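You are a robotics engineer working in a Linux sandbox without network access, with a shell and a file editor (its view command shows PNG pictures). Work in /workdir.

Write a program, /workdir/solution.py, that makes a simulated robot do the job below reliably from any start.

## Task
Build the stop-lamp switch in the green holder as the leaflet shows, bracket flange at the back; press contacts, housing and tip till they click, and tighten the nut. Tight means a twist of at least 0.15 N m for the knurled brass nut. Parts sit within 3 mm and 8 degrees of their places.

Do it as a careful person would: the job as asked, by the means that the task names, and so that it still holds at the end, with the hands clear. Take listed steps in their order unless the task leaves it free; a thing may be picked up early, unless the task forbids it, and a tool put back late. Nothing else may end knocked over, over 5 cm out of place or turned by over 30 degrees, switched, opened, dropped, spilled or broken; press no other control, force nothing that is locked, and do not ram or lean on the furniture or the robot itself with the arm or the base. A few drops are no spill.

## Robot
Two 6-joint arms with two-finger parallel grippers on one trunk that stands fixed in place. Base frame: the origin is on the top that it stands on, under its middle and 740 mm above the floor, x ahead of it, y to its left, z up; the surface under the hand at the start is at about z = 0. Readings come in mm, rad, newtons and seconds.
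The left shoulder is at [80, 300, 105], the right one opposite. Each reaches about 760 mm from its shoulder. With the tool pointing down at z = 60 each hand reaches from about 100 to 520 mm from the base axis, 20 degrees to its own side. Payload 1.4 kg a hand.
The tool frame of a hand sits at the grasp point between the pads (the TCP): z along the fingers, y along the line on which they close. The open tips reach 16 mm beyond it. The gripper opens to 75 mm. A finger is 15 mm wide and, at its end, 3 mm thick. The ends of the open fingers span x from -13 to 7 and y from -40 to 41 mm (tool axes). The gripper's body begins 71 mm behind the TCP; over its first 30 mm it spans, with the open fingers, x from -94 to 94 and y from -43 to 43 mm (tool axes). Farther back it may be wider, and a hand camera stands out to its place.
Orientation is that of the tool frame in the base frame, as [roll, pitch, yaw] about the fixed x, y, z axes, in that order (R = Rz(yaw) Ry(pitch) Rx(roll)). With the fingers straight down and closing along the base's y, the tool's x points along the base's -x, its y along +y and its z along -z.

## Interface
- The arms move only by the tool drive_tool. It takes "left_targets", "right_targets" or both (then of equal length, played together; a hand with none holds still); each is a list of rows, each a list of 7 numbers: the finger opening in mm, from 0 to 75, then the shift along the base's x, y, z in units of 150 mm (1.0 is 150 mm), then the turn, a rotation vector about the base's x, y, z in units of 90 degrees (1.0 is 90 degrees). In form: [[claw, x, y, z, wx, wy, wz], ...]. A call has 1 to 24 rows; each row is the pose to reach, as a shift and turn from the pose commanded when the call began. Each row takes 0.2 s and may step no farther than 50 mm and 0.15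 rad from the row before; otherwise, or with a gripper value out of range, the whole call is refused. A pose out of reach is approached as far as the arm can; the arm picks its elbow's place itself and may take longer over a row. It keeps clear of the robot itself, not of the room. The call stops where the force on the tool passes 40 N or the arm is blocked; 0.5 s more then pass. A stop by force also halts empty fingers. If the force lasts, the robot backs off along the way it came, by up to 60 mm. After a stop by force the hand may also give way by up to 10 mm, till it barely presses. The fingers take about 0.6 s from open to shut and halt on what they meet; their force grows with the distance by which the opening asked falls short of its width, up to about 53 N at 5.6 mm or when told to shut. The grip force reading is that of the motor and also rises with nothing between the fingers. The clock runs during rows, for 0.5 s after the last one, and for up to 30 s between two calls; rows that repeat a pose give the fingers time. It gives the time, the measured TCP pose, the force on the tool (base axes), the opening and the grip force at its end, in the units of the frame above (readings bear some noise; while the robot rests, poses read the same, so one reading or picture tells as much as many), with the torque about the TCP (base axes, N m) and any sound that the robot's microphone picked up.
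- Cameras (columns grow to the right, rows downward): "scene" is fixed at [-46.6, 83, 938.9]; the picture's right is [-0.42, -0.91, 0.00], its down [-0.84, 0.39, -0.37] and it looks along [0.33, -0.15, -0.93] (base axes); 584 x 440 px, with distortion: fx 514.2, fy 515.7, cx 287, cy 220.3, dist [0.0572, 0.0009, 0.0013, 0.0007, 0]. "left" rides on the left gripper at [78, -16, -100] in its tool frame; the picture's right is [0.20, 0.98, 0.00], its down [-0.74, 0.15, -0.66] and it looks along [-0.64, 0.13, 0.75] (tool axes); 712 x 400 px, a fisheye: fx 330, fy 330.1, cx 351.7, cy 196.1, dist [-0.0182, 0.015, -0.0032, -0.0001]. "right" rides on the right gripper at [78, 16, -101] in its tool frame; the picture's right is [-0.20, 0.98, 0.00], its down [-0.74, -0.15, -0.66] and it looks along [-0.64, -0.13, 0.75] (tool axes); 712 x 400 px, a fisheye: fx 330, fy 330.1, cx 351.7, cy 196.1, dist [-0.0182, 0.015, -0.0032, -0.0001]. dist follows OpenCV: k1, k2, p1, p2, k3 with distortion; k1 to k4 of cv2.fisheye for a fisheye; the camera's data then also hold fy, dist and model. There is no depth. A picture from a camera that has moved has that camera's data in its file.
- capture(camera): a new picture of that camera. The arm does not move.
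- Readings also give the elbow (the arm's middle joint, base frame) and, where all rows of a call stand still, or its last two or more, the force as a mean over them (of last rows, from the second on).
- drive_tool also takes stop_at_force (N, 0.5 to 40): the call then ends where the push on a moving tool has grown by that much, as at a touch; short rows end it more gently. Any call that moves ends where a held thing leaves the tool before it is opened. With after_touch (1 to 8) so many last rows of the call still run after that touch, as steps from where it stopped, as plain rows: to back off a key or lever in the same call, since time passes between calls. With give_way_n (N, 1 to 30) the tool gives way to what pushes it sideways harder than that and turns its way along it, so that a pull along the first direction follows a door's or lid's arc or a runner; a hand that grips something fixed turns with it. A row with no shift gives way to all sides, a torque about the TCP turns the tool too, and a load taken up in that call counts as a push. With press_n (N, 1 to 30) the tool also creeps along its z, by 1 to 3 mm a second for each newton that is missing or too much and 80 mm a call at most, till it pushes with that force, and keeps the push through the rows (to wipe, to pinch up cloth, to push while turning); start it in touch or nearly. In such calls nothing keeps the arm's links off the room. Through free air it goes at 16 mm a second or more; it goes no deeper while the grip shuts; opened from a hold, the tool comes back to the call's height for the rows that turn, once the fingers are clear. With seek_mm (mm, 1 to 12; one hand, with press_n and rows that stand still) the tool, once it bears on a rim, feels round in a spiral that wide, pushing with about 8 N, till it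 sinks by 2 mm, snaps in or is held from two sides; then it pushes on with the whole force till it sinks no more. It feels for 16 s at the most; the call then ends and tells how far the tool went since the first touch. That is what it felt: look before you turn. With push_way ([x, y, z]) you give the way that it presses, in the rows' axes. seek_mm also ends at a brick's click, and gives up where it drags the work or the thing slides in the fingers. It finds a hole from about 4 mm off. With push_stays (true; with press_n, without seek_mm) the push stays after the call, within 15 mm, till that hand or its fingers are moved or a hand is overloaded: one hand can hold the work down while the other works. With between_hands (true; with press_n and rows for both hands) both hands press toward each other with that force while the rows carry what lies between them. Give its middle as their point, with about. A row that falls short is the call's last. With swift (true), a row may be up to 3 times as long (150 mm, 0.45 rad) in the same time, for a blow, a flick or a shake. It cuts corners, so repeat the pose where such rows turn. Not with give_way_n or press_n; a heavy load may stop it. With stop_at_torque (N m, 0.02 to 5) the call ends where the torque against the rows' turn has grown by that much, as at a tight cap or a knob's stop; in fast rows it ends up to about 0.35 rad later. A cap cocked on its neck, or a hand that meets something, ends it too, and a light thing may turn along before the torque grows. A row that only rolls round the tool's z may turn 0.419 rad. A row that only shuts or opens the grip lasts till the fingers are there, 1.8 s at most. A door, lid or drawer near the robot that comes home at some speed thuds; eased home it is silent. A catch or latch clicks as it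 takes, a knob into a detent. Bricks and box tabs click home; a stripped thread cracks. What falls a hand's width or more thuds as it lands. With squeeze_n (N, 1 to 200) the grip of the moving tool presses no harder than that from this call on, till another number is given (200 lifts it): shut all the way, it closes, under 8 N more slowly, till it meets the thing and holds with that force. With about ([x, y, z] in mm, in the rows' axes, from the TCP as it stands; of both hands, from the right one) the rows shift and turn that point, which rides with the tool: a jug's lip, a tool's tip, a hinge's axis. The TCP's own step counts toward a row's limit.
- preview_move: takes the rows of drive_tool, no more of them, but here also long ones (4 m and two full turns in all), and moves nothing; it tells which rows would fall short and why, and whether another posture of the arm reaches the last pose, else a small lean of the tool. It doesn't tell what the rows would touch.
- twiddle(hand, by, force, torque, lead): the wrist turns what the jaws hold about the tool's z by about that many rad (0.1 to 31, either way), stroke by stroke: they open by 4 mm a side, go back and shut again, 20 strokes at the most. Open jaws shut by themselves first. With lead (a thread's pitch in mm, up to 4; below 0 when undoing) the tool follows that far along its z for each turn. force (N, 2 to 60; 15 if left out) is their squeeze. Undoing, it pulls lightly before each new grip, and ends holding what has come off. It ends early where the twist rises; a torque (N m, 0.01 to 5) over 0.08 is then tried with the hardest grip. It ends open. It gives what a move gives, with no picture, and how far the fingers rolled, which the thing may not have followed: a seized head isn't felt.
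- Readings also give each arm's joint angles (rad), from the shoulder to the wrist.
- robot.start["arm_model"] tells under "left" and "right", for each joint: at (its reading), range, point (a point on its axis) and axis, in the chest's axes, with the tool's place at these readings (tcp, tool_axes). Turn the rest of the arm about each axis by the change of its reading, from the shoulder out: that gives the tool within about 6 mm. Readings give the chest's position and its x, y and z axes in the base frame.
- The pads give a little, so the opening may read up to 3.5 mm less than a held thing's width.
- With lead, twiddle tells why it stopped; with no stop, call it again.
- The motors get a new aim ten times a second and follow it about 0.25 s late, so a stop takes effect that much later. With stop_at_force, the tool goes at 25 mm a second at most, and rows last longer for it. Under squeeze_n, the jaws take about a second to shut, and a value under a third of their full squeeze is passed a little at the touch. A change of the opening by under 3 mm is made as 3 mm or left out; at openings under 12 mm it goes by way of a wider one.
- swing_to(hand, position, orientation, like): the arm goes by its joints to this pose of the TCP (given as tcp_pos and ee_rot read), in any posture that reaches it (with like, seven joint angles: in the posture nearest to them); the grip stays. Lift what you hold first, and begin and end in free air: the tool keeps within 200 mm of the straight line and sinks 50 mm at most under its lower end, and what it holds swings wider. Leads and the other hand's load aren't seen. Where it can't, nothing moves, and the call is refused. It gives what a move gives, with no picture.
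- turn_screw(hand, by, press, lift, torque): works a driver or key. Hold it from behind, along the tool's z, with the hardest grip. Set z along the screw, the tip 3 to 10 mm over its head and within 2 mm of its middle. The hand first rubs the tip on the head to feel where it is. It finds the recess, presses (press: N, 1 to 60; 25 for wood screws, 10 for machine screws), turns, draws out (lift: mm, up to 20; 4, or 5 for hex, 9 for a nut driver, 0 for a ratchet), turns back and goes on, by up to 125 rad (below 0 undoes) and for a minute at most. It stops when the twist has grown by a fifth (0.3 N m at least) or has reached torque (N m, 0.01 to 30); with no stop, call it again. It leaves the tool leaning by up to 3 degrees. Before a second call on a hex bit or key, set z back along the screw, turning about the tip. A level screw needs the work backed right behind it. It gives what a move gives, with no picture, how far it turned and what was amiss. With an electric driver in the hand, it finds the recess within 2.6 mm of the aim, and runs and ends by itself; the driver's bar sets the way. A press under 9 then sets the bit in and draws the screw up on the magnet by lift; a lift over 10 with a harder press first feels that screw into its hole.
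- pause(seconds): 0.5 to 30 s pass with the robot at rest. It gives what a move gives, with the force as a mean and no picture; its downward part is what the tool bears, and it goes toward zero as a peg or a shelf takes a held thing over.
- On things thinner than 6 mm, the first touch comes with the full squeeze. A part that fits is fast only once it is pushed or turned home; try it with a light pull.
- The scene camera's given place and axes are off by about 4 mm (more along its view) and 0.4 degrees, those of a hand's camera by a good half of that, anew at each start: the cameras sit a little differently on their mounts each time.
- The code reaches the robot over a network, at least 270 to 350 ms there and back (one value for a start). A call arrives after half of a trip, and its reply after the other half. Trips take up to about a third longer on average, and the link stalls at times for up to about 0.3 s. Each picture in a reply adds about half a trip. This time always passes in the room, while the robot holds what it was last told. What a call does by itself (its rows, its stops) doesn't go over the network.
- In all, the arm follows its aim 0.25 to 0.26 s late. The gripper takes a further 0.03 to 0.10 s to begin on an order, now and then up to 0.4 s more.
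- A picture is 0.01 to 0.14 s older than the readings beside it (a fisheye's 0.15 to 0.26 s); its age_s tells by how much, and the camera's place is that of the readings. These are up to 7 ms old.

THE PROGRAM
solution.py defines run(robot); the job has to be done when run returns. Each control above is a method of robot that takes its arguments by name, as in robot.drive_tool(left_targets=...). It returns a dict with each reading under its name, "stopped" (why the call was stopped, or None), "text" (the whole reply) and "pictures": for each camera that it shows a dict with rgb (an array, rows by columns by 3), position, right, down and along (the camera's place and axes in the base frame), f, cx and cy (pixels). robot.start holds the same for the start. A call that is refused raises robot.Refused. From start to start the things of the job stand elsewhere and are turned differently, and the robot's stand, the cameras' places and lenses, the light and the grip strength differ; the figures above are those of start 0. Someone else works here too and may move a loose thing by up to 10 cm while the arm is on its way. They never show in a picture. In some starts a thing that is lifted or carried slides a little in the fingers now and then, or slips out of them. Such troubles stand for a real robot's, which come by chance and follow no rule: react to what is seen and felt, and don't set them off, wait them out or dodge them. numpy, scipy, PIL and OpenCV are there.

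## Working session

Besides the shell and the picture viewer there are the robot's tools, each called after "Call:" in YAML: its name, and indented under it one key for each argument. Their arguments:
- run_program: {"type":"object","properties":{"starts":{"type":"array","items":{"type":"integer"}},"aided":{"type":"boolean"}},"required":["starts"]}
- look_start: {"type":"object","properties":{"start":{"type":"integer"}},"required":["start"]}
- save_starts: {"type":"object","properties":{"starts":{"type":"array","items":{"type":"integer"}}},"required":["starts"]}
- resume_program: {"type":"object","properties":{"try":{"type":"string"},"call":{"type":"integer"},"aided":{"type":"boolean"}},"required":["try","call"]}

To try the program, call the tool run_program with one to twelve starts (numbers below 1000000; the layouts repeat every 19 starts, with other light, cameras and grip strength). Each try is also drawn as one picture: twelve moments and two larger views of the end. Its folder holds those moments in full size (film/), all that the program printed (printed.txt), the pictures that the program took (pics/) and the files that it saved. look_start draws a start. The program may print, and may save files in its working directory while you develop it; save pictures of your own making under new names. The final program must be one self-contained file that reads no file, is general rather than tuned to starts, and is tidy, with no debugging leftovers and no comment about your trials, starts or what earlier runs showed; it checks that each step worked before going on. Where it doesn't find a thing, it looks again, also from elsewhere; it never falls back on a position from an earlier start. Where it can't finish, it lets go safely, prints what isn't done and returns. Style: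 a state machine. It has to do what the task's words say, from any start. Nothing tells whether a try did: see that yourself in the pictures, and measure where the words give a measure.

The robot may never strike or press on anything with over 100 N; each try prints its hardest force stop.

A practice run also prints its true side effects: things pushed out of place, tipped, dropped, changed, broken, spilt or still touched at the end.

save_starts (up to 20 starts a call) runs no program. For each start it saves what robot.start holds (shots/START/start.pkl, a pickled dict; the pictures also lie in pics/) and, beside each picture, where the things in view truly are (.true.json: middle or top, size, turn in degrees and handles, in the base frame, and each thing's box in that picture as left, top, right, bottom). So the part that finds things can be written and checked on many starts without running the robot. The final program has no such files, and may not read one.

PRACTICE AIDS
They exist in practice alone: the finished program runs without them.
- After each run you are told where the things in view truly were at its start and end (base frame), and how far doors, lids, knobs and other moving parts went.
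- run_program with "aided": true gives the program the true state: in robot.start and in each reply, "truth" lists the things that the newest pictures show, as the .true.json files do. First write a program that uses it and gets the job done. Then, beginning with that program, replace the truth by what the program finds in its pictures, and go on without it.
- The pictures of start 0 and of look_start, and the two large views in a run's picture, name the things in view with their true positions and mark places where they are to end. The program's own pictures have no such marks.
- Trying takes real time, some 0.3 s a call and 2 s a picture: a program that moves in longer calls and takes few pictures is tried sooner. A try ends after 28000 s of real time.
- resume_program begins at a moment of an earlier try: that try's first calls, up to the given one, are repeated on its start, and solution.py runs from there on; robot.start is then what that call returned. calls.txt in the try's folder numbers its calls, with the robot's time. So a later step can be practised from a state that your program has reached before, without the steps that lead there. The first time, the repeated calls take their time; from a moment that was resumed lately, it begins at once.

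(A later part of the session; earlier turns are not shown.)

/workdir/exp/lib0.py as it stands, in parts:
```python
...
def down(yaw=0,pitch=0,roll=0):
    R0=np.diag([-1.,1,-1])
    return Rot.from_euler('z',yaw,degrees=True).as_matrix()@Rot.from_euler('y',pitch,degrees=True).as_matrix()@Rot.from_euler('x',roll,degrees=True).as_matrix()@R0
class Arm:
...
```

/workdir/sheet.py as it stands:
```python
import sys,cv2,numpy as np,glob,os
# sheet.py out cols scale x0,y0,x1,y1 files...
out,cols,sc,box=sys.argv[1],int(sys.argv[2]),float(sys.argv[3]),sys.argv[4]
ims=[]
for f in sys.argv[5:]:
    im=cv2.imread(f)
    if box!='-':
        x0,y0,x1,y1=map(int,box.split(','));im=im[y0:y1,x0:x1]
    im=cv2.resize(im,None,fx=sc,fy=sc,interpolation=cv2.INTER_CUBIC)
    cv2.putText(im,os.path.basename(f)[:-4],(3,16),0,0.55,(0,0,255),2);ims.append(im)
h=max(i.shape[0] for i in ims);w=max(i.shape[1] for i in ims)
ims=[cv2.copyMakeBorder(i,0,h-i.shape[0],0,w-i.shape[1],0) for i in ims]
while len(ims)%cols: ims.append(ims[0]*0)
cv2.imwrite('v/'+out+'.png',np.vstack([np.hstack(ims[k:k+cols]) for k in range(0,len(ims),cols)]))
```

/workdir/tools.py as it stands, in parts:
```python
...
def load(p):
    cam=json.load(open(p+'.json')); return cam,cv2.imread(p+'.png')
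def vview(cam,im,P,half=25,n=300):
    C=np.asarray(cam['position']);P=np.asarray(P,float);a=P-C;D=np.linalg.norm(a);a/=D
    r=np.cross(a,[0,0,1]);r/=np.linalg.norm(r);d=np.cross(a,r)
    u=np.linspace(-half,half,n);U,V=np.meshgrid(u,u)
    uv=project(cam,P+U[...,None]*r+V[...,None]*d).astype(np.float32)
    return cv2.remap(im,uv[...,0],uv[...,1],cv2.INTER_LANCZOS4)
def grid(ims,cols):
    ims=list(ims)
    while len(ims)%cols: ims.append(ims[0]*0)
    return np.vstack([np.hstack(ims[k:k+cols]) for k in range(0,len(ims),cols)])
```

View /workdir/v/a.png

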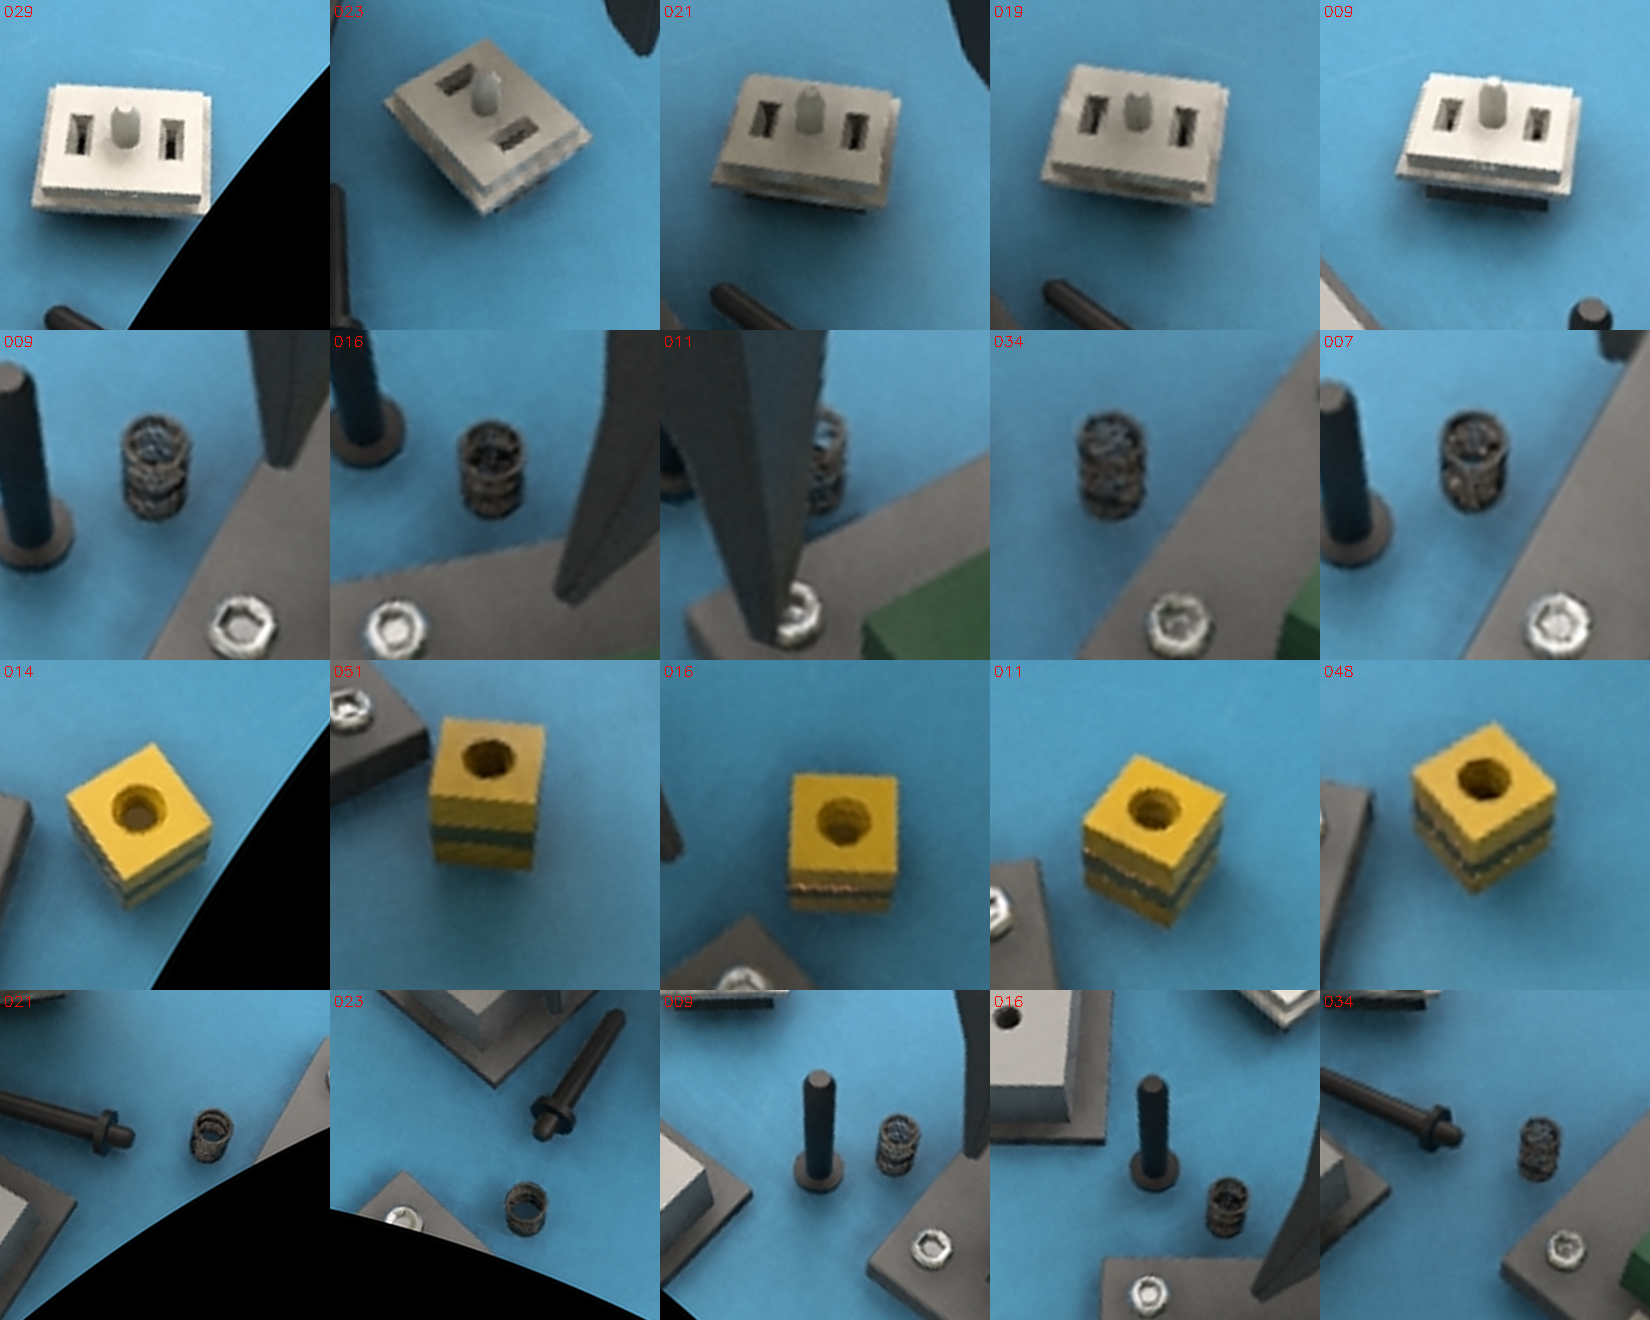

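View /workdir/v/b.png

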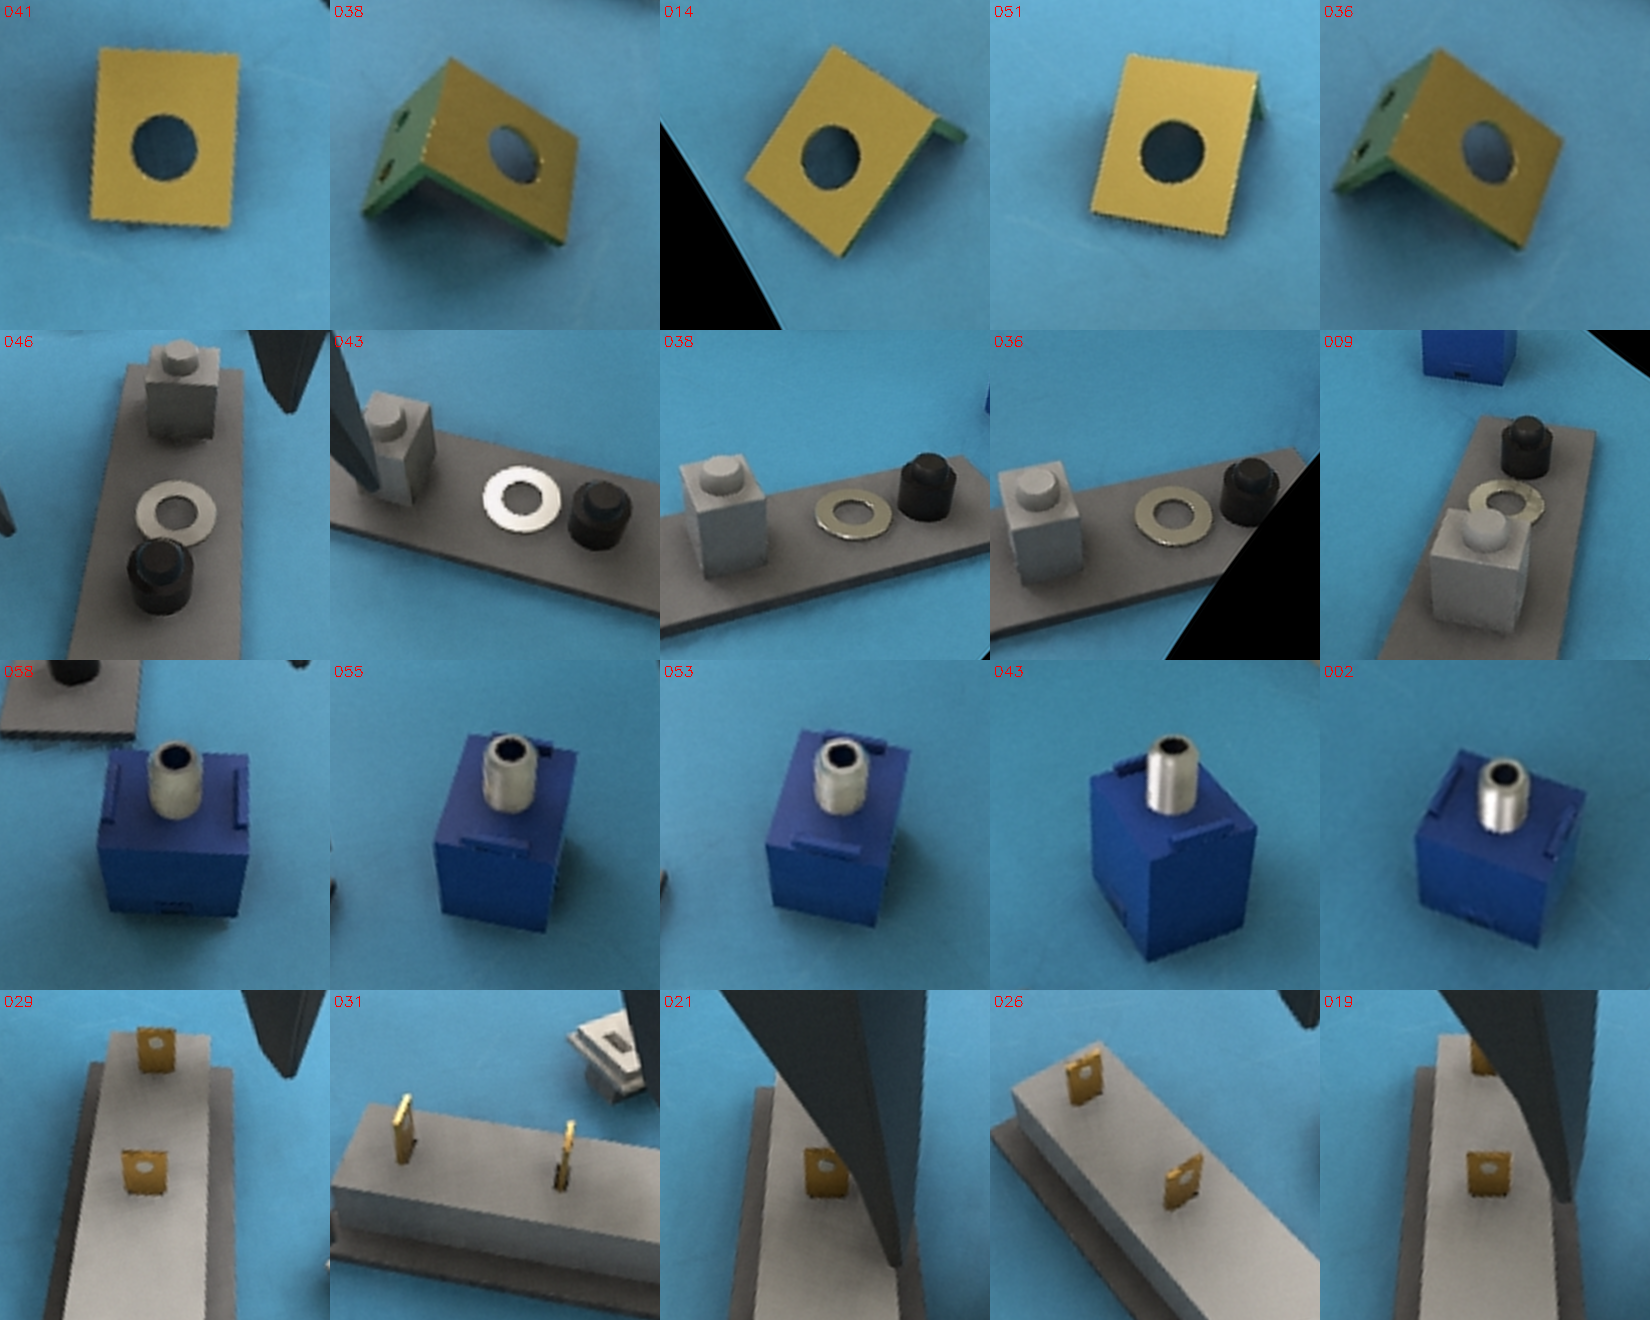

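```bash
cd /workdir
cat > kin.py <<'E'
import numpy as np,pickle
from scipy.spatial.transform import Rotation as Rot
J=[0,1,3,4,5,6]
class Kin:
    def __init__(s,start,side):
        m=start['arm_model'][side];c=np.array([0,0,105.])
        s.at=np.array(m['at'])[J];s.rng=np.array(m['range'])[J];s.pt=np.array(m['point'])[J]+c;s.ax=np.array(m['axis'])[J];s.ax/=np.linalg.norm(s.ax,axis=1)[:,None]
        s.p0=np.array(m['tcp'])+c;s.R0=Rot.from_matrix(np.array(m['tool_axes']).T).as_matrix()
    def fk(s,q):
        R=np.eye(3);t=np.zeros(3);A=[];P=[]
        for i in range(6):
            A.append(R@s.ax[i]);P.append(R@s.pt[i]+t)
            Ri=Rot.from_rotvec(s.ax[i]*(q[i]-s.at[i])).as_matrix()
            t=t+R@(s.pt[i]-Ri@s.pt[i]);R=R@Ri
        p=R@s.p0+t;A=np.array(A);P=np.array(P)
        return p,R@s.R0,np.vstack([np.cross(A,p-P).T,A.T])
    def ik(s,p,R,q=None):
        if q is None:
            q=s.at.copy();a=np.arctan2(p[1]-s.pt[0][1],p[0]-s.pt[0][0]);q[0]=a*s.ax[0][2]
        for _ in range(40):
            pp,RR,Jm=s.fk(q);e=np.r_[p-pp,Rot.from_matrix(R@RR.T).as_rotvec()]
            W=np.r_[1,1,1,200,200,200]
            if np.abs(e*W).max()<1e-3:break
            A=Jm*W[:,None];dq=np.linalg.solve(A.T@A+1*np.eye(6),A.T@(e*W));q=q+dq*min(1,0.4/np.abs(dq).max())
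        return q,np.abs(e*W).max()
E
python3 -c "
from kin import *
import sys;sys.path.append('exp')
from lib0 import down
st=pickle.load(open('shots/0/start.pkl','rb'));K=Kin(st,'right')
print(K.fk(np.array([0.304, 0.234, 1.466, 1.44, 1.564, 0.298]))[:2], K.rng)
for z in [15,40,70,100,130,160,200]:
  s=''
  for r in [90,110,130,160,200,250,300,340,380,420,450,480,510,540]:
    ok=[]
    for pitch in range(-60,61,2):
      q,e=K.ik(np.array([60+r,-300,z]),down(0,pitch))
      if e<0.1 and (q>K.rng[:,0]+.01).all() and (q<K.rng[:,1]-.01).all(): ok.append(pitch)
    s+=f' {r}:[{min(ok)},{max(ok)}]' if ok else f' {r}:-'
  print(z,s)
"

```

```text
(array([ 332.72914739, -199.79450695,  149.51815644]), array([[-9.99982643e-01, -5.87085786e-03, -4.95752696e-04],
       [-5.87415145e-03,  9.99958759e-01,  6.92634217e-03],
       [ 4.55068680e-04,  6.92913408e-03, -9.99975890e-01]])) [[-2.58309  3.01942]
 [-1.53589  2.05949]
 [ 0.03491  3.05433]
 [-1.53589  1.53589]
 [ 0.03491  3.10669]
 [-2.05949  2.05949]]
15  90:[-36,60] 110:[-40,60] 130:[-44,60] 160:[-52,56] 200:[-54,46] 250:[-58,36] 300:[-60,28] 340:[-60,22] 380:[-60,16] 420:[-60,8] 450:[-60,2] 480:[-60,-4] 510:[-60,-10] 540:[-60,-18]
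40  90:[-40,60] 110:[-44,60] 130:[-48,56] 160:[-54,48] 200:[-60,40] 250:[-60,32] 300:[-60,24] 340:[-60,18] 380:[-60,12] 420:[-60,6] 450:[-60,0] 480:[-60,-6] 510:[-60,-12] 540:[-60,-20]
70  90:[-44,54] 110:[-46,48] 130:[-50,44] 160:[-58,38] 200:[-60,32] 250:[-60,26] 300:[-60,18] 340:[-60,14] 380:[-60,8] 420:[-60,2] 450:[-60,-4] 480:[-60,-10] 510:[-60,-16] 540:[-60,-22]
100  90:[-48,30] 110:[-52,30] 130:[-54,28] 160:[-60,26] 200:[-60,24] 250:[-60,18] 300:[-60,14] 340:[-60,8] 380:[-60,4] 420:[-60,-2] 450:[-60,-8] 480:[-60,-12] 510:[-60,-18] 540:[-60,-26]
130  90:[-52,6] 110:[-56,12] 130:[-60,14] 160:[-60,14] 200:[-60,14] 250:[-60,10] 300:[-60,6] 340:[-60,2] 380:[-60,-2] 420:[-60,-6] 450:[-60,-12] 480:[-60,-16] 510:[-60,-22] 540:[-60,-28]
160  90:[-58,-12] 110:[-60,-4] 130:[-60,0] 160:[-60,2] 200:[-60,4] 250:[-60,4] 300:[-60,0] 340:[-60,-2] 380:[-60,-6] 420:[-60,-12] 450:[-60,-16] 480:[-60,-20] 510:[-60,-26] 540:[-60,-32]
200  90:[-60,-28] 110:[-60,-22] 130:[-60,-16] 160:[-60,-12] 200:[-60,-8] 250:[-60,-8] 300:[-60,-8] 340:[-60,-10] 380:[-60,-14] 420:[-60,-18] 450:[-60,-22] 480:[-60,-26] 510:[-60,-32] 540:[-60,-38]
```

```bash
cd /workdir
cat kin.py exp/lib0.py > solution.py; cat >> solution.py <<'E'
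def run(robot):
    log=[]
    arms={s:Arm(robot,s) for s in('right','left')};K={s:Kin(robot.start,s) for s in arms}
    def ok(s,p,R):
        q,e=K[s].ik(np.array(p,float),R);return e<.1 and (q>K[s].rng[:,0]+.03).all() and (q<K[s].rng[:,1]-.03).all()
    def lean(s,p,yaw,l):
        b=K[s].pt[0];a=np.arctan2(p[1]-b[1],p[0]-b[0]);ax=np.array([np.sin(a),-np.cos(a),0])
        for ll in range(l,70,2):
            R=Rot.from_rotvec(ax*np.radians(ll)).as_matrix()@down(yaw)
            if ok(s,p,R):return R
    def go(s,p,R,cams=(),tag='',**k):
        A=arms[s];A.go(p,R,**k)
        rec=dict(side=s,p=A.p.copy(),R=A.R.copy(),tag=tag,r={k:v for k,v in A.last.items() if k not in('pictures','truth')},pics={})
        for c in cams:
            r=robot.capture(camera=c);rec['pics'][c]=r['pictures'][c];rec['r2']={k:v for k,v in r.items() if k not in('pictures','truth')}
        log.append(rec)
        if 'short' in A.last['text'] or A.last['stopped']:print(A.last['text'])
    rng=np.random.default_rng(1);H=np.array([314,-76,20.])
    s='right'
    for i in range(22):
        while True:
            p=H+[rng.uniform(-110,40),rng.uniform(-110,90),rng.uniform(62,110)];R=lean(s,p,rng.uniform(-50,130),int(rng.uniform(-8,25)))
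            if R is None:continue
            c=p+R@[78,16,-101];d=R.T@(H-c);d/=np.linalg.norm(d)
            u=d@[-.2,.98,0];v=d@[-.74,-.15,-.66]
            if abs(u)<.4 and -.35<v<-.08:break
        go(s,p,R,['right'],'cal')
    p0=np.array([314,-76,90.]);R=down(0)
    go(s,p0+[0,0,25],R,tag='fr');go(s,p0,R,['right'],'fr')
    for ax in range(3):
        for d in [1,2,3,4,6,8,7,6,5,4,3,2,0,-2,-4,-6,0]:
            p=p0.copy();p[ax]+=d;go(s,p,R,['right'] if d in(8,-6) else (),'fr%d'%ax)
    for d in [80,70,60,55,65,75,90]:
        go(s,[314,-76,d],R,['right'] if d in(55,90) else (),'frz')
    # leaflet
    for p in ([400,-40,150],[410,-170,150]):
        go(s,p,lean(s,p,10,32),['right'],'leaf')
    go(s,[300,-40,110],down(0))
    s='left'
    go(s,[300,200,120],lean(s,[300,200,120],-30,0))
    p=[270,75,110];go(s,p,lean(s,p,-70,40),['left'],'lf')
    for yaw,g in((0,75),(-40,75),(30,30),(75,30),(110,30),(110,0),(30,0)):
        go('right',[300,-40,110],down(yaw),['left','right'],'fing',g=g,hold=4)
    go('right',[300,-250,110],down(0),g=75)
    for i in range(10):
        while True:
            p=H+[rng.uniform(-110,20),rng.uniform(0,160),rng.uniform(62,110)];R=lean(s,p,rng.uniform(-110,0),int(rng.uniform(-8,25)))
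            if R is None:continue
            c=p+R@[78,-16,-101];d=R.T@(H-c);d/=np.linalg.norm(d)
            u=d@[.2,.98,0];v=d@[-.74,.15,-.66]
            if abs(u)<.4 and -.35<v<.1:break
        go(s,p,R,['left'],'cal')
    pickle.dump((robot.start,log),open('log.pkl','wb'))
E
```

```text
(no output)
```

Call:
run_program:
  starts: [0,2,3]

```text
start 0: the program ran to its end; ended at 221 s after 163 calls; force stops 0; side effects: none; picture: runs/004_start0/film.png
truly, at the start (base frame, mm): white terminal base middle [326.0, 42.0, 14.0], turned -48.0 degrees; steel spring middle [312.0, -24.0, 7.0], turned 172.0 degrees; yellow slider middle [349.0, -142.0, 8.0], turned -131.0 degrees; black plunger middle [297.0, -14.0, 20.0], turned -107.0 degrees; pedal bracket middle [216.0, -108.0, 2.0], turned 18.0 degrees; steel washer middle [265.0, -223.0, 6.0], turned -98.0 degrees; blue switch housing middle [300.0, -320.0, 26.0], turned 179.0 degrees; knurled brass nut middle [157.0, -307.0, 5.0], turned -72.0 degrees; red rubber tip middle [428.0, -273.0, 6.0], turned 157.0 degrees; fifth switch plunger middle [405.0, 286.0, 31.0], slid to 0.0 (shut 0.0, open 8.0); white door switch middle [402.0, 287.0, 8.0], turned -20.0 degrees; sixth switch plunger middle [406.0, 225.0, 31.0], slid to 0.0 (shut 0.0, open 8.0); third switch plunger middle [325.0, 286.0, 31.0], slid to 0.0 (shut 0.0, open 8.0); white door switch middle [402.0, 224.0, 8.0], turned 7.0 degrees; white door switch middle [322.0, 287.0, 8.0], turned -20.0 degrees; fourth switch plunger middle [326.0, 224.0, 31.0], slid to 0.0 (shut 0.0, open 8.0)
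truly, at the end (base frame, mm): white terminal base middle [326.0, 42.0, 14.0], turned -48.0 degrees; steel spring middle [312.0, -24.0, 7.0], turned 172.0 degrees; yellow slider middle [349.0, -142.0, 8.0], turned -131.0 degrees; black plunger middle [297.0, -14.0, 20.0], turned -107.0 degrees; pedal bracket middle [216.0, -108.0, 2.0], turned 18.0 degrees; steel washer middle [265.0, -223.0, 6.0], turned -98.0 degrees; brass contact middle [263.0, 97.0, 20.0], turned -90.0 degrees; brass contact middle [263.0, 59.0, 20.0], turned -90.0 degrees; blue switch housing middle [300.0, -320.0, 26.0], turned 179.0 degrees; knurled brass nut middle [157.0, -307.0, 5.0], turned -72.0 degrees; red rubber tip middle [428.0, -273.0, 6.0], turned 157.0 degrees; leaflet middle [569.0, -57.0, 133.0], turned -91.0 degrees; sixth switch plunger middle [406.0, 225.0, 31.0], slid to 0.0 (shut 0.0, open 8.0); white door switch middle [402.0, 224.0, 8.0], turned 7.0 degrees; third switch plunger middle [325.0, 286.0, 31.0], slid to 0.0 (shut 0.0, open 8.0); white door switch middle [322.0, 287.0, 8.0], turned -20.0 degrees
truly, parts that move: fifth switch plunger slides from 0 (shut) to 8 (open) mm: 0 at the start, 0 to 0 on the way, 0 at the end; sixth switch plunger slides from 0 (shut) to 8 (open) mm: 0 at the start, 0 to 0 on the way, 0 at the end; third switch plunger slides from 0 (shut) to 8 (open) mm: 0 at the start, 0 to 0 on the way, 0 at the end; fourth switch plunger slides from 0 (shut) to 8 (open) mm: 0 at the start, 0 to 0 on the way, 0 at the end; second switch plunger slides from 0 (shut) to 8 (open) mm: 0 at the start, 0 to 0 on the way, 0 at the end; first switch plunger slides from 0 (shut) to 8 (open) mm: 0 at the start, 0 to 0 on the way, 0 at the end

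start 2: the program ran to its end; ended at 228 s after 163 calls; force stops 0; side effects: none; picture: runs/004_start2/film.png
truly, at the start (base frame, mm): white terminal base middle [392.0, -111.0, 14.0], turned 80.0 degrees; steel spring middle [425.0, 156.0, 7.0], turned 83.0 degrees; yellow slider middle [355.0, -7.0, 8.0], turned -172.0 degrees; black plunger middle [351.0, 110.0, 20.0], turned -56.0 degrees; pedal bracket middle [211.0, -85.0, 2.0], turned 139.0 degrees; steel washer middle [267.0, -226.0, 6.0], turned -91.0 degrees; brass contact middle [263.0, 97.0, 20.0], turned -90.0 degrees; blue switch housing middle [260.0, -80.0, 26.0], turned 94.0 degrees; knurled brass nut middle [333.0, -313.0, 5.0], turned 168.0 degrees; red rubber tip middle [154.0, -129.0, 6.0], turned -37.0 degrees; fifth switch plunger middle [405.0, 286.0, 31.0], slid to 0.0 (shut 0.0, open 8.0); white door switch middle [402.0, 287.0, 8.0], turned -20.0 degrees; sixth switch plunger middle [406.0, 225.0, 31.0], slid to 0.0 (shut 0.0, open 8.0); third switch plunger middle [325.0, 286.0, 31.0], slid to 0.0 (shut 0.0, open 8.0); white door switch middle [402.0, 224.0, 8.0], turned 7.0 degrees; white door switch middle [322.0, 287.0, 8.0], turned -20.0 degrees
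truly, at the end (base frame, mm): white terminal base middle [392.0, -111.0, 14.0], turned 80.0 degrees; steel spring middle [425.0, 156.0, 7.0], turned 83.0 degrees; yellow slider middle [355.0, -7.0, 8.0], turned -172.0 degrees; black plunger middle [351.0, 110.0, 20.0], turned -56.0 degrees; pedal bracket middle [211.0, -85.0, 2.0], turned 139.0 degrees; steel washer middle [267.0, -226.0, 6.0], turned -91.0 degrees; brass contact middle [263.0, 97.0, 20.0], turned -90.0 degrees; brass contact middle [263.0, 59.0, 20.0], turned -90.0 degrees; blue switch housing middle [260.0, -80.0, 26.0], turned 94.0 degrees; knurled brass nut middle [333.0, -313.0, 5.0], turned 168.0 degrees; red rubber tip middle [154.0, -129.0, 6.0], turned -37.0 degrees; fourth switch plunger middle [326.0, 224.0, 31.0], slid to 0.0 (shut 0.0, open 8.0); white door switch middle [322.0, 224.0, 8.0], turned -4.0 degrees; leaflet middle [579.0, -139.0, 133.0], turned -95.0 degrees; sixth switch plunger middle [406.0, 225.0, 31.0], slid to 0.0 (shut 0.0, open 8.0); white door switch middle [402.0, 224.0, 8.0], turned 7.0 degrees
truly, parts that move: fifth switch plunger slides from 0 (shut) to 8 (open) mm: 0 at the start, 0 to 0 on the way, 0 at the end; sixth switch plunger slides from 0 (shut) to 8 (open) mm: 0 at the start, 0 to 0 on the way, 0 at the end; third switch plunger slides from 0 (shut) to 8 (open) mm: 0 at the start, 0 to 0 on the way, 0 at the end; fourth switch plunger slides from 0 (shut) to 8 (open) mm: 0 at the start, 0 to 0 on the way, 0 at the end; second switch plunger slides from 0 (shut) to 8 (open) mm: 0 at the start, 0 to 0 on the way, 0 at the end; first switch plunger slides from 0 (shut) to 8 (open) mm: 0 at the start, 0 to 0 on the way, 0 at the end

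start 3: the program ran to its end; ended at 219 s after 163 calls; force stops 0; side effects: none; picture: runs/004_start3/film.png
truly, at the start (base frame, mm): white terminal base middle [186.0, -186.0, 14.0], turned -16.0 degrees; steel spring middle [255.0, -49.0, 7.0], turned -43.0 degrees; yellow slider middle [213.0, 143.0, 8.0], turned 58.0 degrees; black plunger middle [409.0, -145.0, 20.0], turned -74.0 degrees; pedal bracket middle [321.0, 13.0, 2.0], turned -171.0 degrees; steel washer middle [261.0, -227.0, 6.0], turned -88.0 degrees; brass contact middle [263.0, 97.0, 20.0], turned -90.0 degrees; brass contact middle [263.0, 59.0, 20.0], turned -90.0 degrees; blue switch housing middle [390.0, 104.0, 26.0], turned -85.0 degrees; knurled brass nut middle [314.0, -338.0, 5.0], turned 99.0 degrees; red rubber tip middle [334.0, 101.0, 6.0], turned 12.0 degrees; fifth switch plunger middle [405.0, 286.0, 31.0], slid to 0.0 (shut 0.0, open 8.0); white door switch middle [402.0, 287.0, 8.0], turned -20.0 degrees; sixth switch plunger middle [406.0, 225.0, 31.0], slid to 0.0 (shut 0.0, open 8.0); third switch plunger middle [325.0, 286.0, 31.0], slid to 0.0 (shut 0.0, open 8.0); white door switch middle [402.0, 224.0, 8.0], turned 7.0 degrees
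truly, at the end (base frame, mm): white terminal base middle [186.0, -186.0, 14.0], turned -16.0 degrees; steel spring middle [255.0, -49.0, 7.0], turned -43.0 degrees; yellow slider middle [213.0, 143.0, 8.0], turned 58.0 degrees; black plunger middle [409.0, -145.0, 20.0], turned -74.0 degrees; pedal bracket middle [321.0, 13.0, 2.0], turned -171.0 degrees; steel washer middle [261.0, -227.0, 6.0], turned -88.0 degrees; brass contact middle [263.0, 97.0, 20.0], turned -90.0 degrees; brass contact middle [263.0, 59.0, 20.0], turned -90.0 degrees; blue switch housing middle [390.0, 104.0, 26.0], turned -85.0 degrees; knurled brass nut middle [314.0, -338.0, 5.0], turned 99.0 degrees; red rubber tip middle [334.0, 101.0, 6.0], turned 12.0 degrees; leaflet middle [563.0, -143.0, 133.0], turned -80.0 degrees; white door switch middle [402.0, 224.0, 8.0], turned 7.0 degrees; white door switch middle [402.0, 287.0, 8.0], turned -20.0 degrees
truly, parts that move: fifth switch plunger slides from 0 (shut) to 8 (open) mm: 0 at the start, 0 to 0 on the way, 0 at the end; sixth switch plunger slides from 0 (shut) to 8 (open) mm: 0 at the start, 0 to 0 on the way, 0 at the end; third switch plunger slides from 0 (shut) to 8 (open) mm: 0 at the start, 0 to 0 on the way, 0 at the end; fourth switch plunger slides from 0 (shut) to 8 (open) mm: 0 at the start, 0 to 0 on the way, 0 at the end; second switch plunger slides from 0 (shut) to 8 (open) mm: 0 at the start, 0 to 0 on the way, 0 at the end; first switch plunger slides from 0 (shut) to 8 (open) mm: 0 at the start, 0 to 0 on the way, 0 at the end
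```

```bash
cd /workdir; ls runs runs/004*
```

```text
runs:
002_start9
003_start0
004_start0
004_start2
004_start3

runs/004_start0:
calls.txt
film
film.png
log.pkl
pics
printed.txt
solution.py

runs/004_start2:
calls.txt
film
film.png
log.pkl
pics
printed.txt
solution.py

runs/004_start3:
calls.txt
film
film.png
log.pkl
pics
printed.txt
solution.py
```

```bash
cd /workdir; cat runs/004_start0/printed.txt | head -20; python3 -c "
from tools import *
st,log=pickle.load(open('runs/004_start0/log.pkl','rb'))
lf=[r['pics']['right']['rgb'][::-1,::-1,::-1] for r in log if r['tag']=='leaf']
cv2.imwrite('v/a.png',np.vstack([cv2.resize(i,None,fx=2,fy=2,interpolation=cv2.INTER_CUBIC) for i in lf]))
o=[]
for r in log:
    if r['tag']=='fing':
        c=r['pics']['left'];o.append(vview(c,np.ascontiguousarray(c['rgb'][...,::-1]),np.array(r['r']['right_tcp_pos'])+[0,0,15],65,400))
cv2.imwrite('v/b.png',grid(o,4))
for r in log:
    if r['tag'].startswith('fr'): print(r['tag'],(r['p']-[314,-76,90]).round(1),(np.array(r['r']['right_tcp_pos'])-[314,-76,90]).round(1),r['r']['right_joint angles'],r['r']['right_contact_force'])
"
```

```text
fr [ 0.  0. 25.] [ 2.4 -0.9 24.7] [0.642, 0.391, 0.0, 1.395, 1.349, 1.576, 0.63] [-3.2, -2.9, -0.9]
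fr [0. 0. 0.] [-0.4 -2.1  1.5] [0.644, 0.393, 0.0, 1.487, 1.267, 1.576, 0.637] [0.1, -0.8, 1.3]
fr0 [1. 0. 0.] [ 0.5 -1.8  0.9] [0.642, 0.394, 0.0, 1.487, 1.264, 1.576, 0.637] [-1.4, -1.0, 0.6]
fr0 [2. 0. 0.] [ 1.3 -1.3  0.2] [0.642, 0.398, 0.0, 1.484, 1.264, 1.576, 0.637] [-3.6, -2.1, -0.1]
fr0 [3. 0. 0.] [ 3.2 -1.5  1. ] [0.639, 0.401, 0.0, 1.477, 1.264, 1.576, 0.635] [-2.7, -2.3, -0.3]
fr0 [4. 0. 0.] [ 4.4 -0.4  1.3] [0.639, 0.405, 0.0, 1.47, 1.265, 1.576, 0.635] [-2.7, -2.3, -0.3]
fr0 [6. 0. 0.] [ 6.1 -0.7  0.3] [0.635, 0.41, 0.0, 1.466, 1.265, 1.576, 0.635] [-3.3, -1.8, -1.5]
fr0 [8. 0. 0.] [8.7 0.2 0.6] [0.634, 0.417, 0.0, 1.456, 1.265, 1.576, 0.635] [-4.0, -1.7, -0.5]
fr0 [7. 0. 0.] [8.6 0.3 0.7] [0.634, 0.415, 0.0, 1.456, 1.265, 1.576, 0.635] [0.3, 0.3, 0.4]
fr0 [6. 0. 0.] [8.5 0.3 0.7] [0.634, 0.415, 0.0, 1.456, 1.265, 1.576, 0.635] [0.0, 0.7, 0.7]
fr0 [5. 0. 0.] [ 6.5 -0.2 -0.5] [0.635, 0.415, 0.0, 1.463, 1.265, 1.576, 0.635] [1.7, 1.5, 2.0]
fr0 [4. 0. 0.] [ 5.5 -0.9 -1.1] [0.635, 0.414, 0.0, 1.468, 1.265, 1.576, 0.635] [3.0, 2.7, -0.2]
fr0 [3. 0. 0.] [ 4.  -0.9 -1. ] [0.637, 0.41, 0.0, 1.473, 1.265, 1.574, 0.635] [3.5, 2.0, 1.0]
fr0 [2. 0. 0.] [ 3.4 -1.4 -0.4] [0.639, 0.407, 0.0, 1.475, 1.265, 1.574, 0.637] [3.7, 2.0, 1.0]
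fr0 [0. 0. 0.] [ 0.1 -1.9 -0.4] [0.642, 0.398, 0.0, 1.487, 1.264, 1.574, 0.637] [3.4, 2.0, 0.3]
fr0 [-2.  0.  0.] [-2.3 -2.1 -0.7] [0.646, 0.393, 0.0, 1.496, 1.264, 1.574, 0.641] [3.1, 2.5, 0.7]
fr0 [-4.  0.  0.] [-3.6 -1.6 -1. ] [0.649, 0.389, 0.0, 1.503, 1.26, 1.574, 0.644] [2.8, 2.3, 0.8]
fr0 [-6.  0.  0.] [-5.8 -1.7 -1.1] [0.653, 0.382, 0.0, 1.513, 1.257, 1.574, 0.646] [3.4, 3.0, 0.4]
fr0 [0. 0. 0.] [ 0.7 -0.7  0.6] [0.642, 0.393, 0.0, 1.491, 1.258, 1.574, 0.646] [-3.5, -2.5, -1.2]
fr1 [0. 1. 0.] [1.4 0.6 0.9] [0.646, 0.394, 0.0, 1.485, 1.258, 1.574, 0.646] [-1.1, -0.3, -0.5]
fr1 [0. 2. 0.] [1.  1.  0.2] [0.648, 0.396, 0.0, 1.484, 1.258, 1.574, 0.646] [-2.2, -3.3, -1.9]
fr1 [0. 3. 0.] [0.9 1.5 0.5] [0.648, 0.398, 0.0, 1.482, 1.258, 1.574, 0.646] [-3.5, -2.1, -1.4]
fr1 [0. 4. 0.] [0.8 2.4 0.7] [0.651, 0.398, 0.0, 1.48, 1.258, 1.574, 0.646] [-3.1, -2.7, -0.8]
fr1 [0. 6. 0.] [2.3 5.2 0.7] [0.654, 0.408, 0.0, 1.468, 1.26, 1.574, 0.648] [-2.9, -2.0, -1.1]
fr1 [0. 8. 0.] [2.2 7.1 0.4] [0.658, 0.412, 0.0, 1.461, 1.262, 1.574, 0.653] [-1.9, -2.8, -1.6]
fr1 [0. 7. 0.] [2.1 6.7 0.4] [0.658, 0.412, 0.0, 1.463, 1.262, 1.574, 0.653] [2.1, 0.9, 1.5]
fr1 [0. 6. 0.] [1.8 6.5 0.2] [0.658, 0.412, 0.0, 1.464, 1.262, 1.574, 0.653] [1.3, 0.5, 0.8]
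fr1 [0. 5. 0.] [ 1.4  4.9 -0.7] [0.654, 0.41, 0.0, 1.47, 1.262, 1.574, 0.651] [2.3, 2.2, 0.0]
fr1 [0. 4. 0.] [ 1.   4.  -1.2] [0.653, 0.41, 0.0, 1.471, 1.262, 1.574, 0.651] [3.2, 2.7, 1.1]
fr1 [0. 3. 0.] [ 1.1  3.1 -0.6] [0.651, 0.408, 0.0, 1.473, 1.262, 1.574, 0.651] [3.0, 2.3, -0.1]
fr1 [0. 2. 0.] [ 1.2  1.9 -1.2] [0.648, 0.407, 0.0, 1.477, 1.262, 1.574, 0.651] [1.0, 1.1, -0.5]
fr1 [0. 0. 0.] [ 1.  -0.4 -1. ] [0.642, 0.401, 0.0, 1.485, 1.262, 1.574, 0.651] [1.8, 1.8, -0.4]
fr1 [ 0. -2.  0.] [ 1.4 -1.7 -0.4] [0.641, 0.398, 0.0, 1.487, 1.262, 1.574, 0.648] [3.8, 2.5, 0.3]
fr1 [ 0. -4.  0.] [ 0.7 -4.1 -0.8] [0.635, 0.393, 0.0, 1.496, 1.262, 1.574, 0.642] [2.2, 3.0, -0.4]
fr1 [ 0. -6.  0.] [ 0.1 -6.  -0.6] [0.632, 0.389, 0.0, 1.503, 1.26, 1.574, 0.641] [4.0, 2.1, 1.4]
fr1 [0. 0. 0.] [ 0.1 -1.6  0.7] [0.642, 0.393, 0.0, 1.491, 1.262, 1.574, 0.641] [-3.3, -2.5, -0.9]
fr2 [0. 0. 1.] [ 0.1 -1.7  0.9] [0.642, 0.393, 0.0, 1.491, 1.262, 1.574, 0.641] [-0.5, 0.9, -1.3]
fr2 [0. 0. 2.] [ 0.8 -1.4  1.4] [0.642, 0.393, 0.0, 1.487, 1.262, 1.574, 0.641] [-1.9, -1.8, -2.0]
fr2 [0. 0. 3.] [ 1.4 -0.8  2.7] [0.642, 0.393, 0.0, 1.482, 1.264, 1.574, 0.641] [-1.2, -1.6, -1.1]
fr2 [0. 0. 4.] [ 1.1 -0.7  3.1] [0.642, 0.393, 0.0, 1.48, 1.265, 1.574, 0.642] [-1.4, -0.9, -1.6]
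fr2 [0. 0. 6.] [ 0.6 -0.6  5.2] [0.644, 0.393, 0.0, 1.471, 1.276, 1.574, 0.642] [-2.0, -1.0, -1.5]
fr2 [0. 0. 8.] [ 1.3 -1.   7.3] [0.642, 0.393, 0.0, 1.463, 1.285, 1.574, 0.641] [-1.4, -2.5, -0.9]
fr2 [0. 0. 7.] [ 1.5 -0.9  7.3] [0.642, 0.393, 0.0, 1.463, 1.283, 1.574, 0.641] [-0.6, -1.2, 0.3]
fr2 [0. 0. 6.] [ 0.7 -0.8  6.6] [0.644, 0.393, 0.0, 1.466, 1.283, 1.574, 0.642] [1.1, 0.3, 1.2]
fr2 [0. 0. 5.] [ 0.7 -0.7  6.3] [0.644, 0.393, 0.0, 1.466, 1.283, 1.574, 0.642] [-1.4, -0.5, 0.3]
fr2 [0. 0. 4.] [ 0.6 -0.9  5.9] [0.644, 0.393, 0.0, 1.468, 1.281, 1.574, 0.642] [0.0, -0.6, 1.3]
fr2 [0. 0. 3.] [ 0.  -1.2  4.1] [0.644, 0.393, 0.0, 1.475, 1.276, 1.574, 0.642] [-0.1, -1.1, 0.7]
fr2 [0. 0. 2.] [-0.1 -0.8  3.6] [0.644, 0.393, 0.0, 1.477, 1.274, 1.574, 0.642] [0.1, -0.5, 1.5]
fr2 [0. 0. 0.] [-0.4 -1.4  1.2] [0.644, 0.394, 0.0, 1.485, 1.267, 1.574, 0.642] [-2.6, -1.7, -0.6]
fr2 [ 0.  0. -2.] [ 0.6 -1.2 -0.3] [0.642, 0.394, 0.0, 1.491, 1.258, 1.574, 0.642] [-0.8, -0.5, 0.9]
fr2 [ 0.  0. -4.] [-0.2 -1.7 -3.2] [0.642, 0.394, 0.0, 1.503, 1.248, 1.574, 0.642] [0.4, -0.9, 0.1]
fr2 [ 0.  0. -6.] [ 0.6 -1.5 -4.5] [0.642, 0.394, 0.0, 1.506, 1.241, 1.574, 0.642] [0.0, -0.7, 1.1]
fr2 [0. 0. 0.] [ 1.9 -0.6 -1.1] [0.642, 0.394, 0.0, 1.492, 1.251, 1.574, 0.642] [-2.3, -1.6, -1.7]
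frz [  0.   0. -10.] [-0.7 -2.1 -9.5] [0.642, 0.396, 0.0, 1.527, 1.225, 1.574, 0.642] [1.4, 0.2, 1.5]
frz [  0.   0. -20.] [ -0.8  -1.8 -18.4] [0.644, 0.396, 0.0, 1.56, 1.189, 1.574, 0.642] [-1.3, -0.3, 1.1]
frz [  0.   0. -30.] [ -0.3  -1.6 -28.1] [0.644, 0.407, 0.0, 1.587, 1.152, 1.573, 0.642] [-1.2, -0.4, 0.2]
frz [  0.   0. -35.] [ -0.4  -1.3 -32.8] [0.644, 0.41, 0.0, 1.599, 1.136, 1.573, 0.642] [0.7, 0.0, 0.7]
frz [  0.   0. -25.] [  1.2  -0.8 -26.7] [0.642, 0.408, 0.0, 1.576, 1.157, 1.573, 0.642] [-0.9, 0.0, -1.7]
frz [  0.   0. -15.] [  0.9  -0.2 -17.1] [0.644, 0.405, 0.0, 1.543, 1.196, 1.573, 0.642] [-0.1, -0.9, -1.4]
frz [0. 0. 0.] [ 1.3 -0.9 -2. ] [0.642, 0.398, 0.0, 1.492, 1.253, 1.573, 0.642] [0.0, 0.8, -2.0]
```

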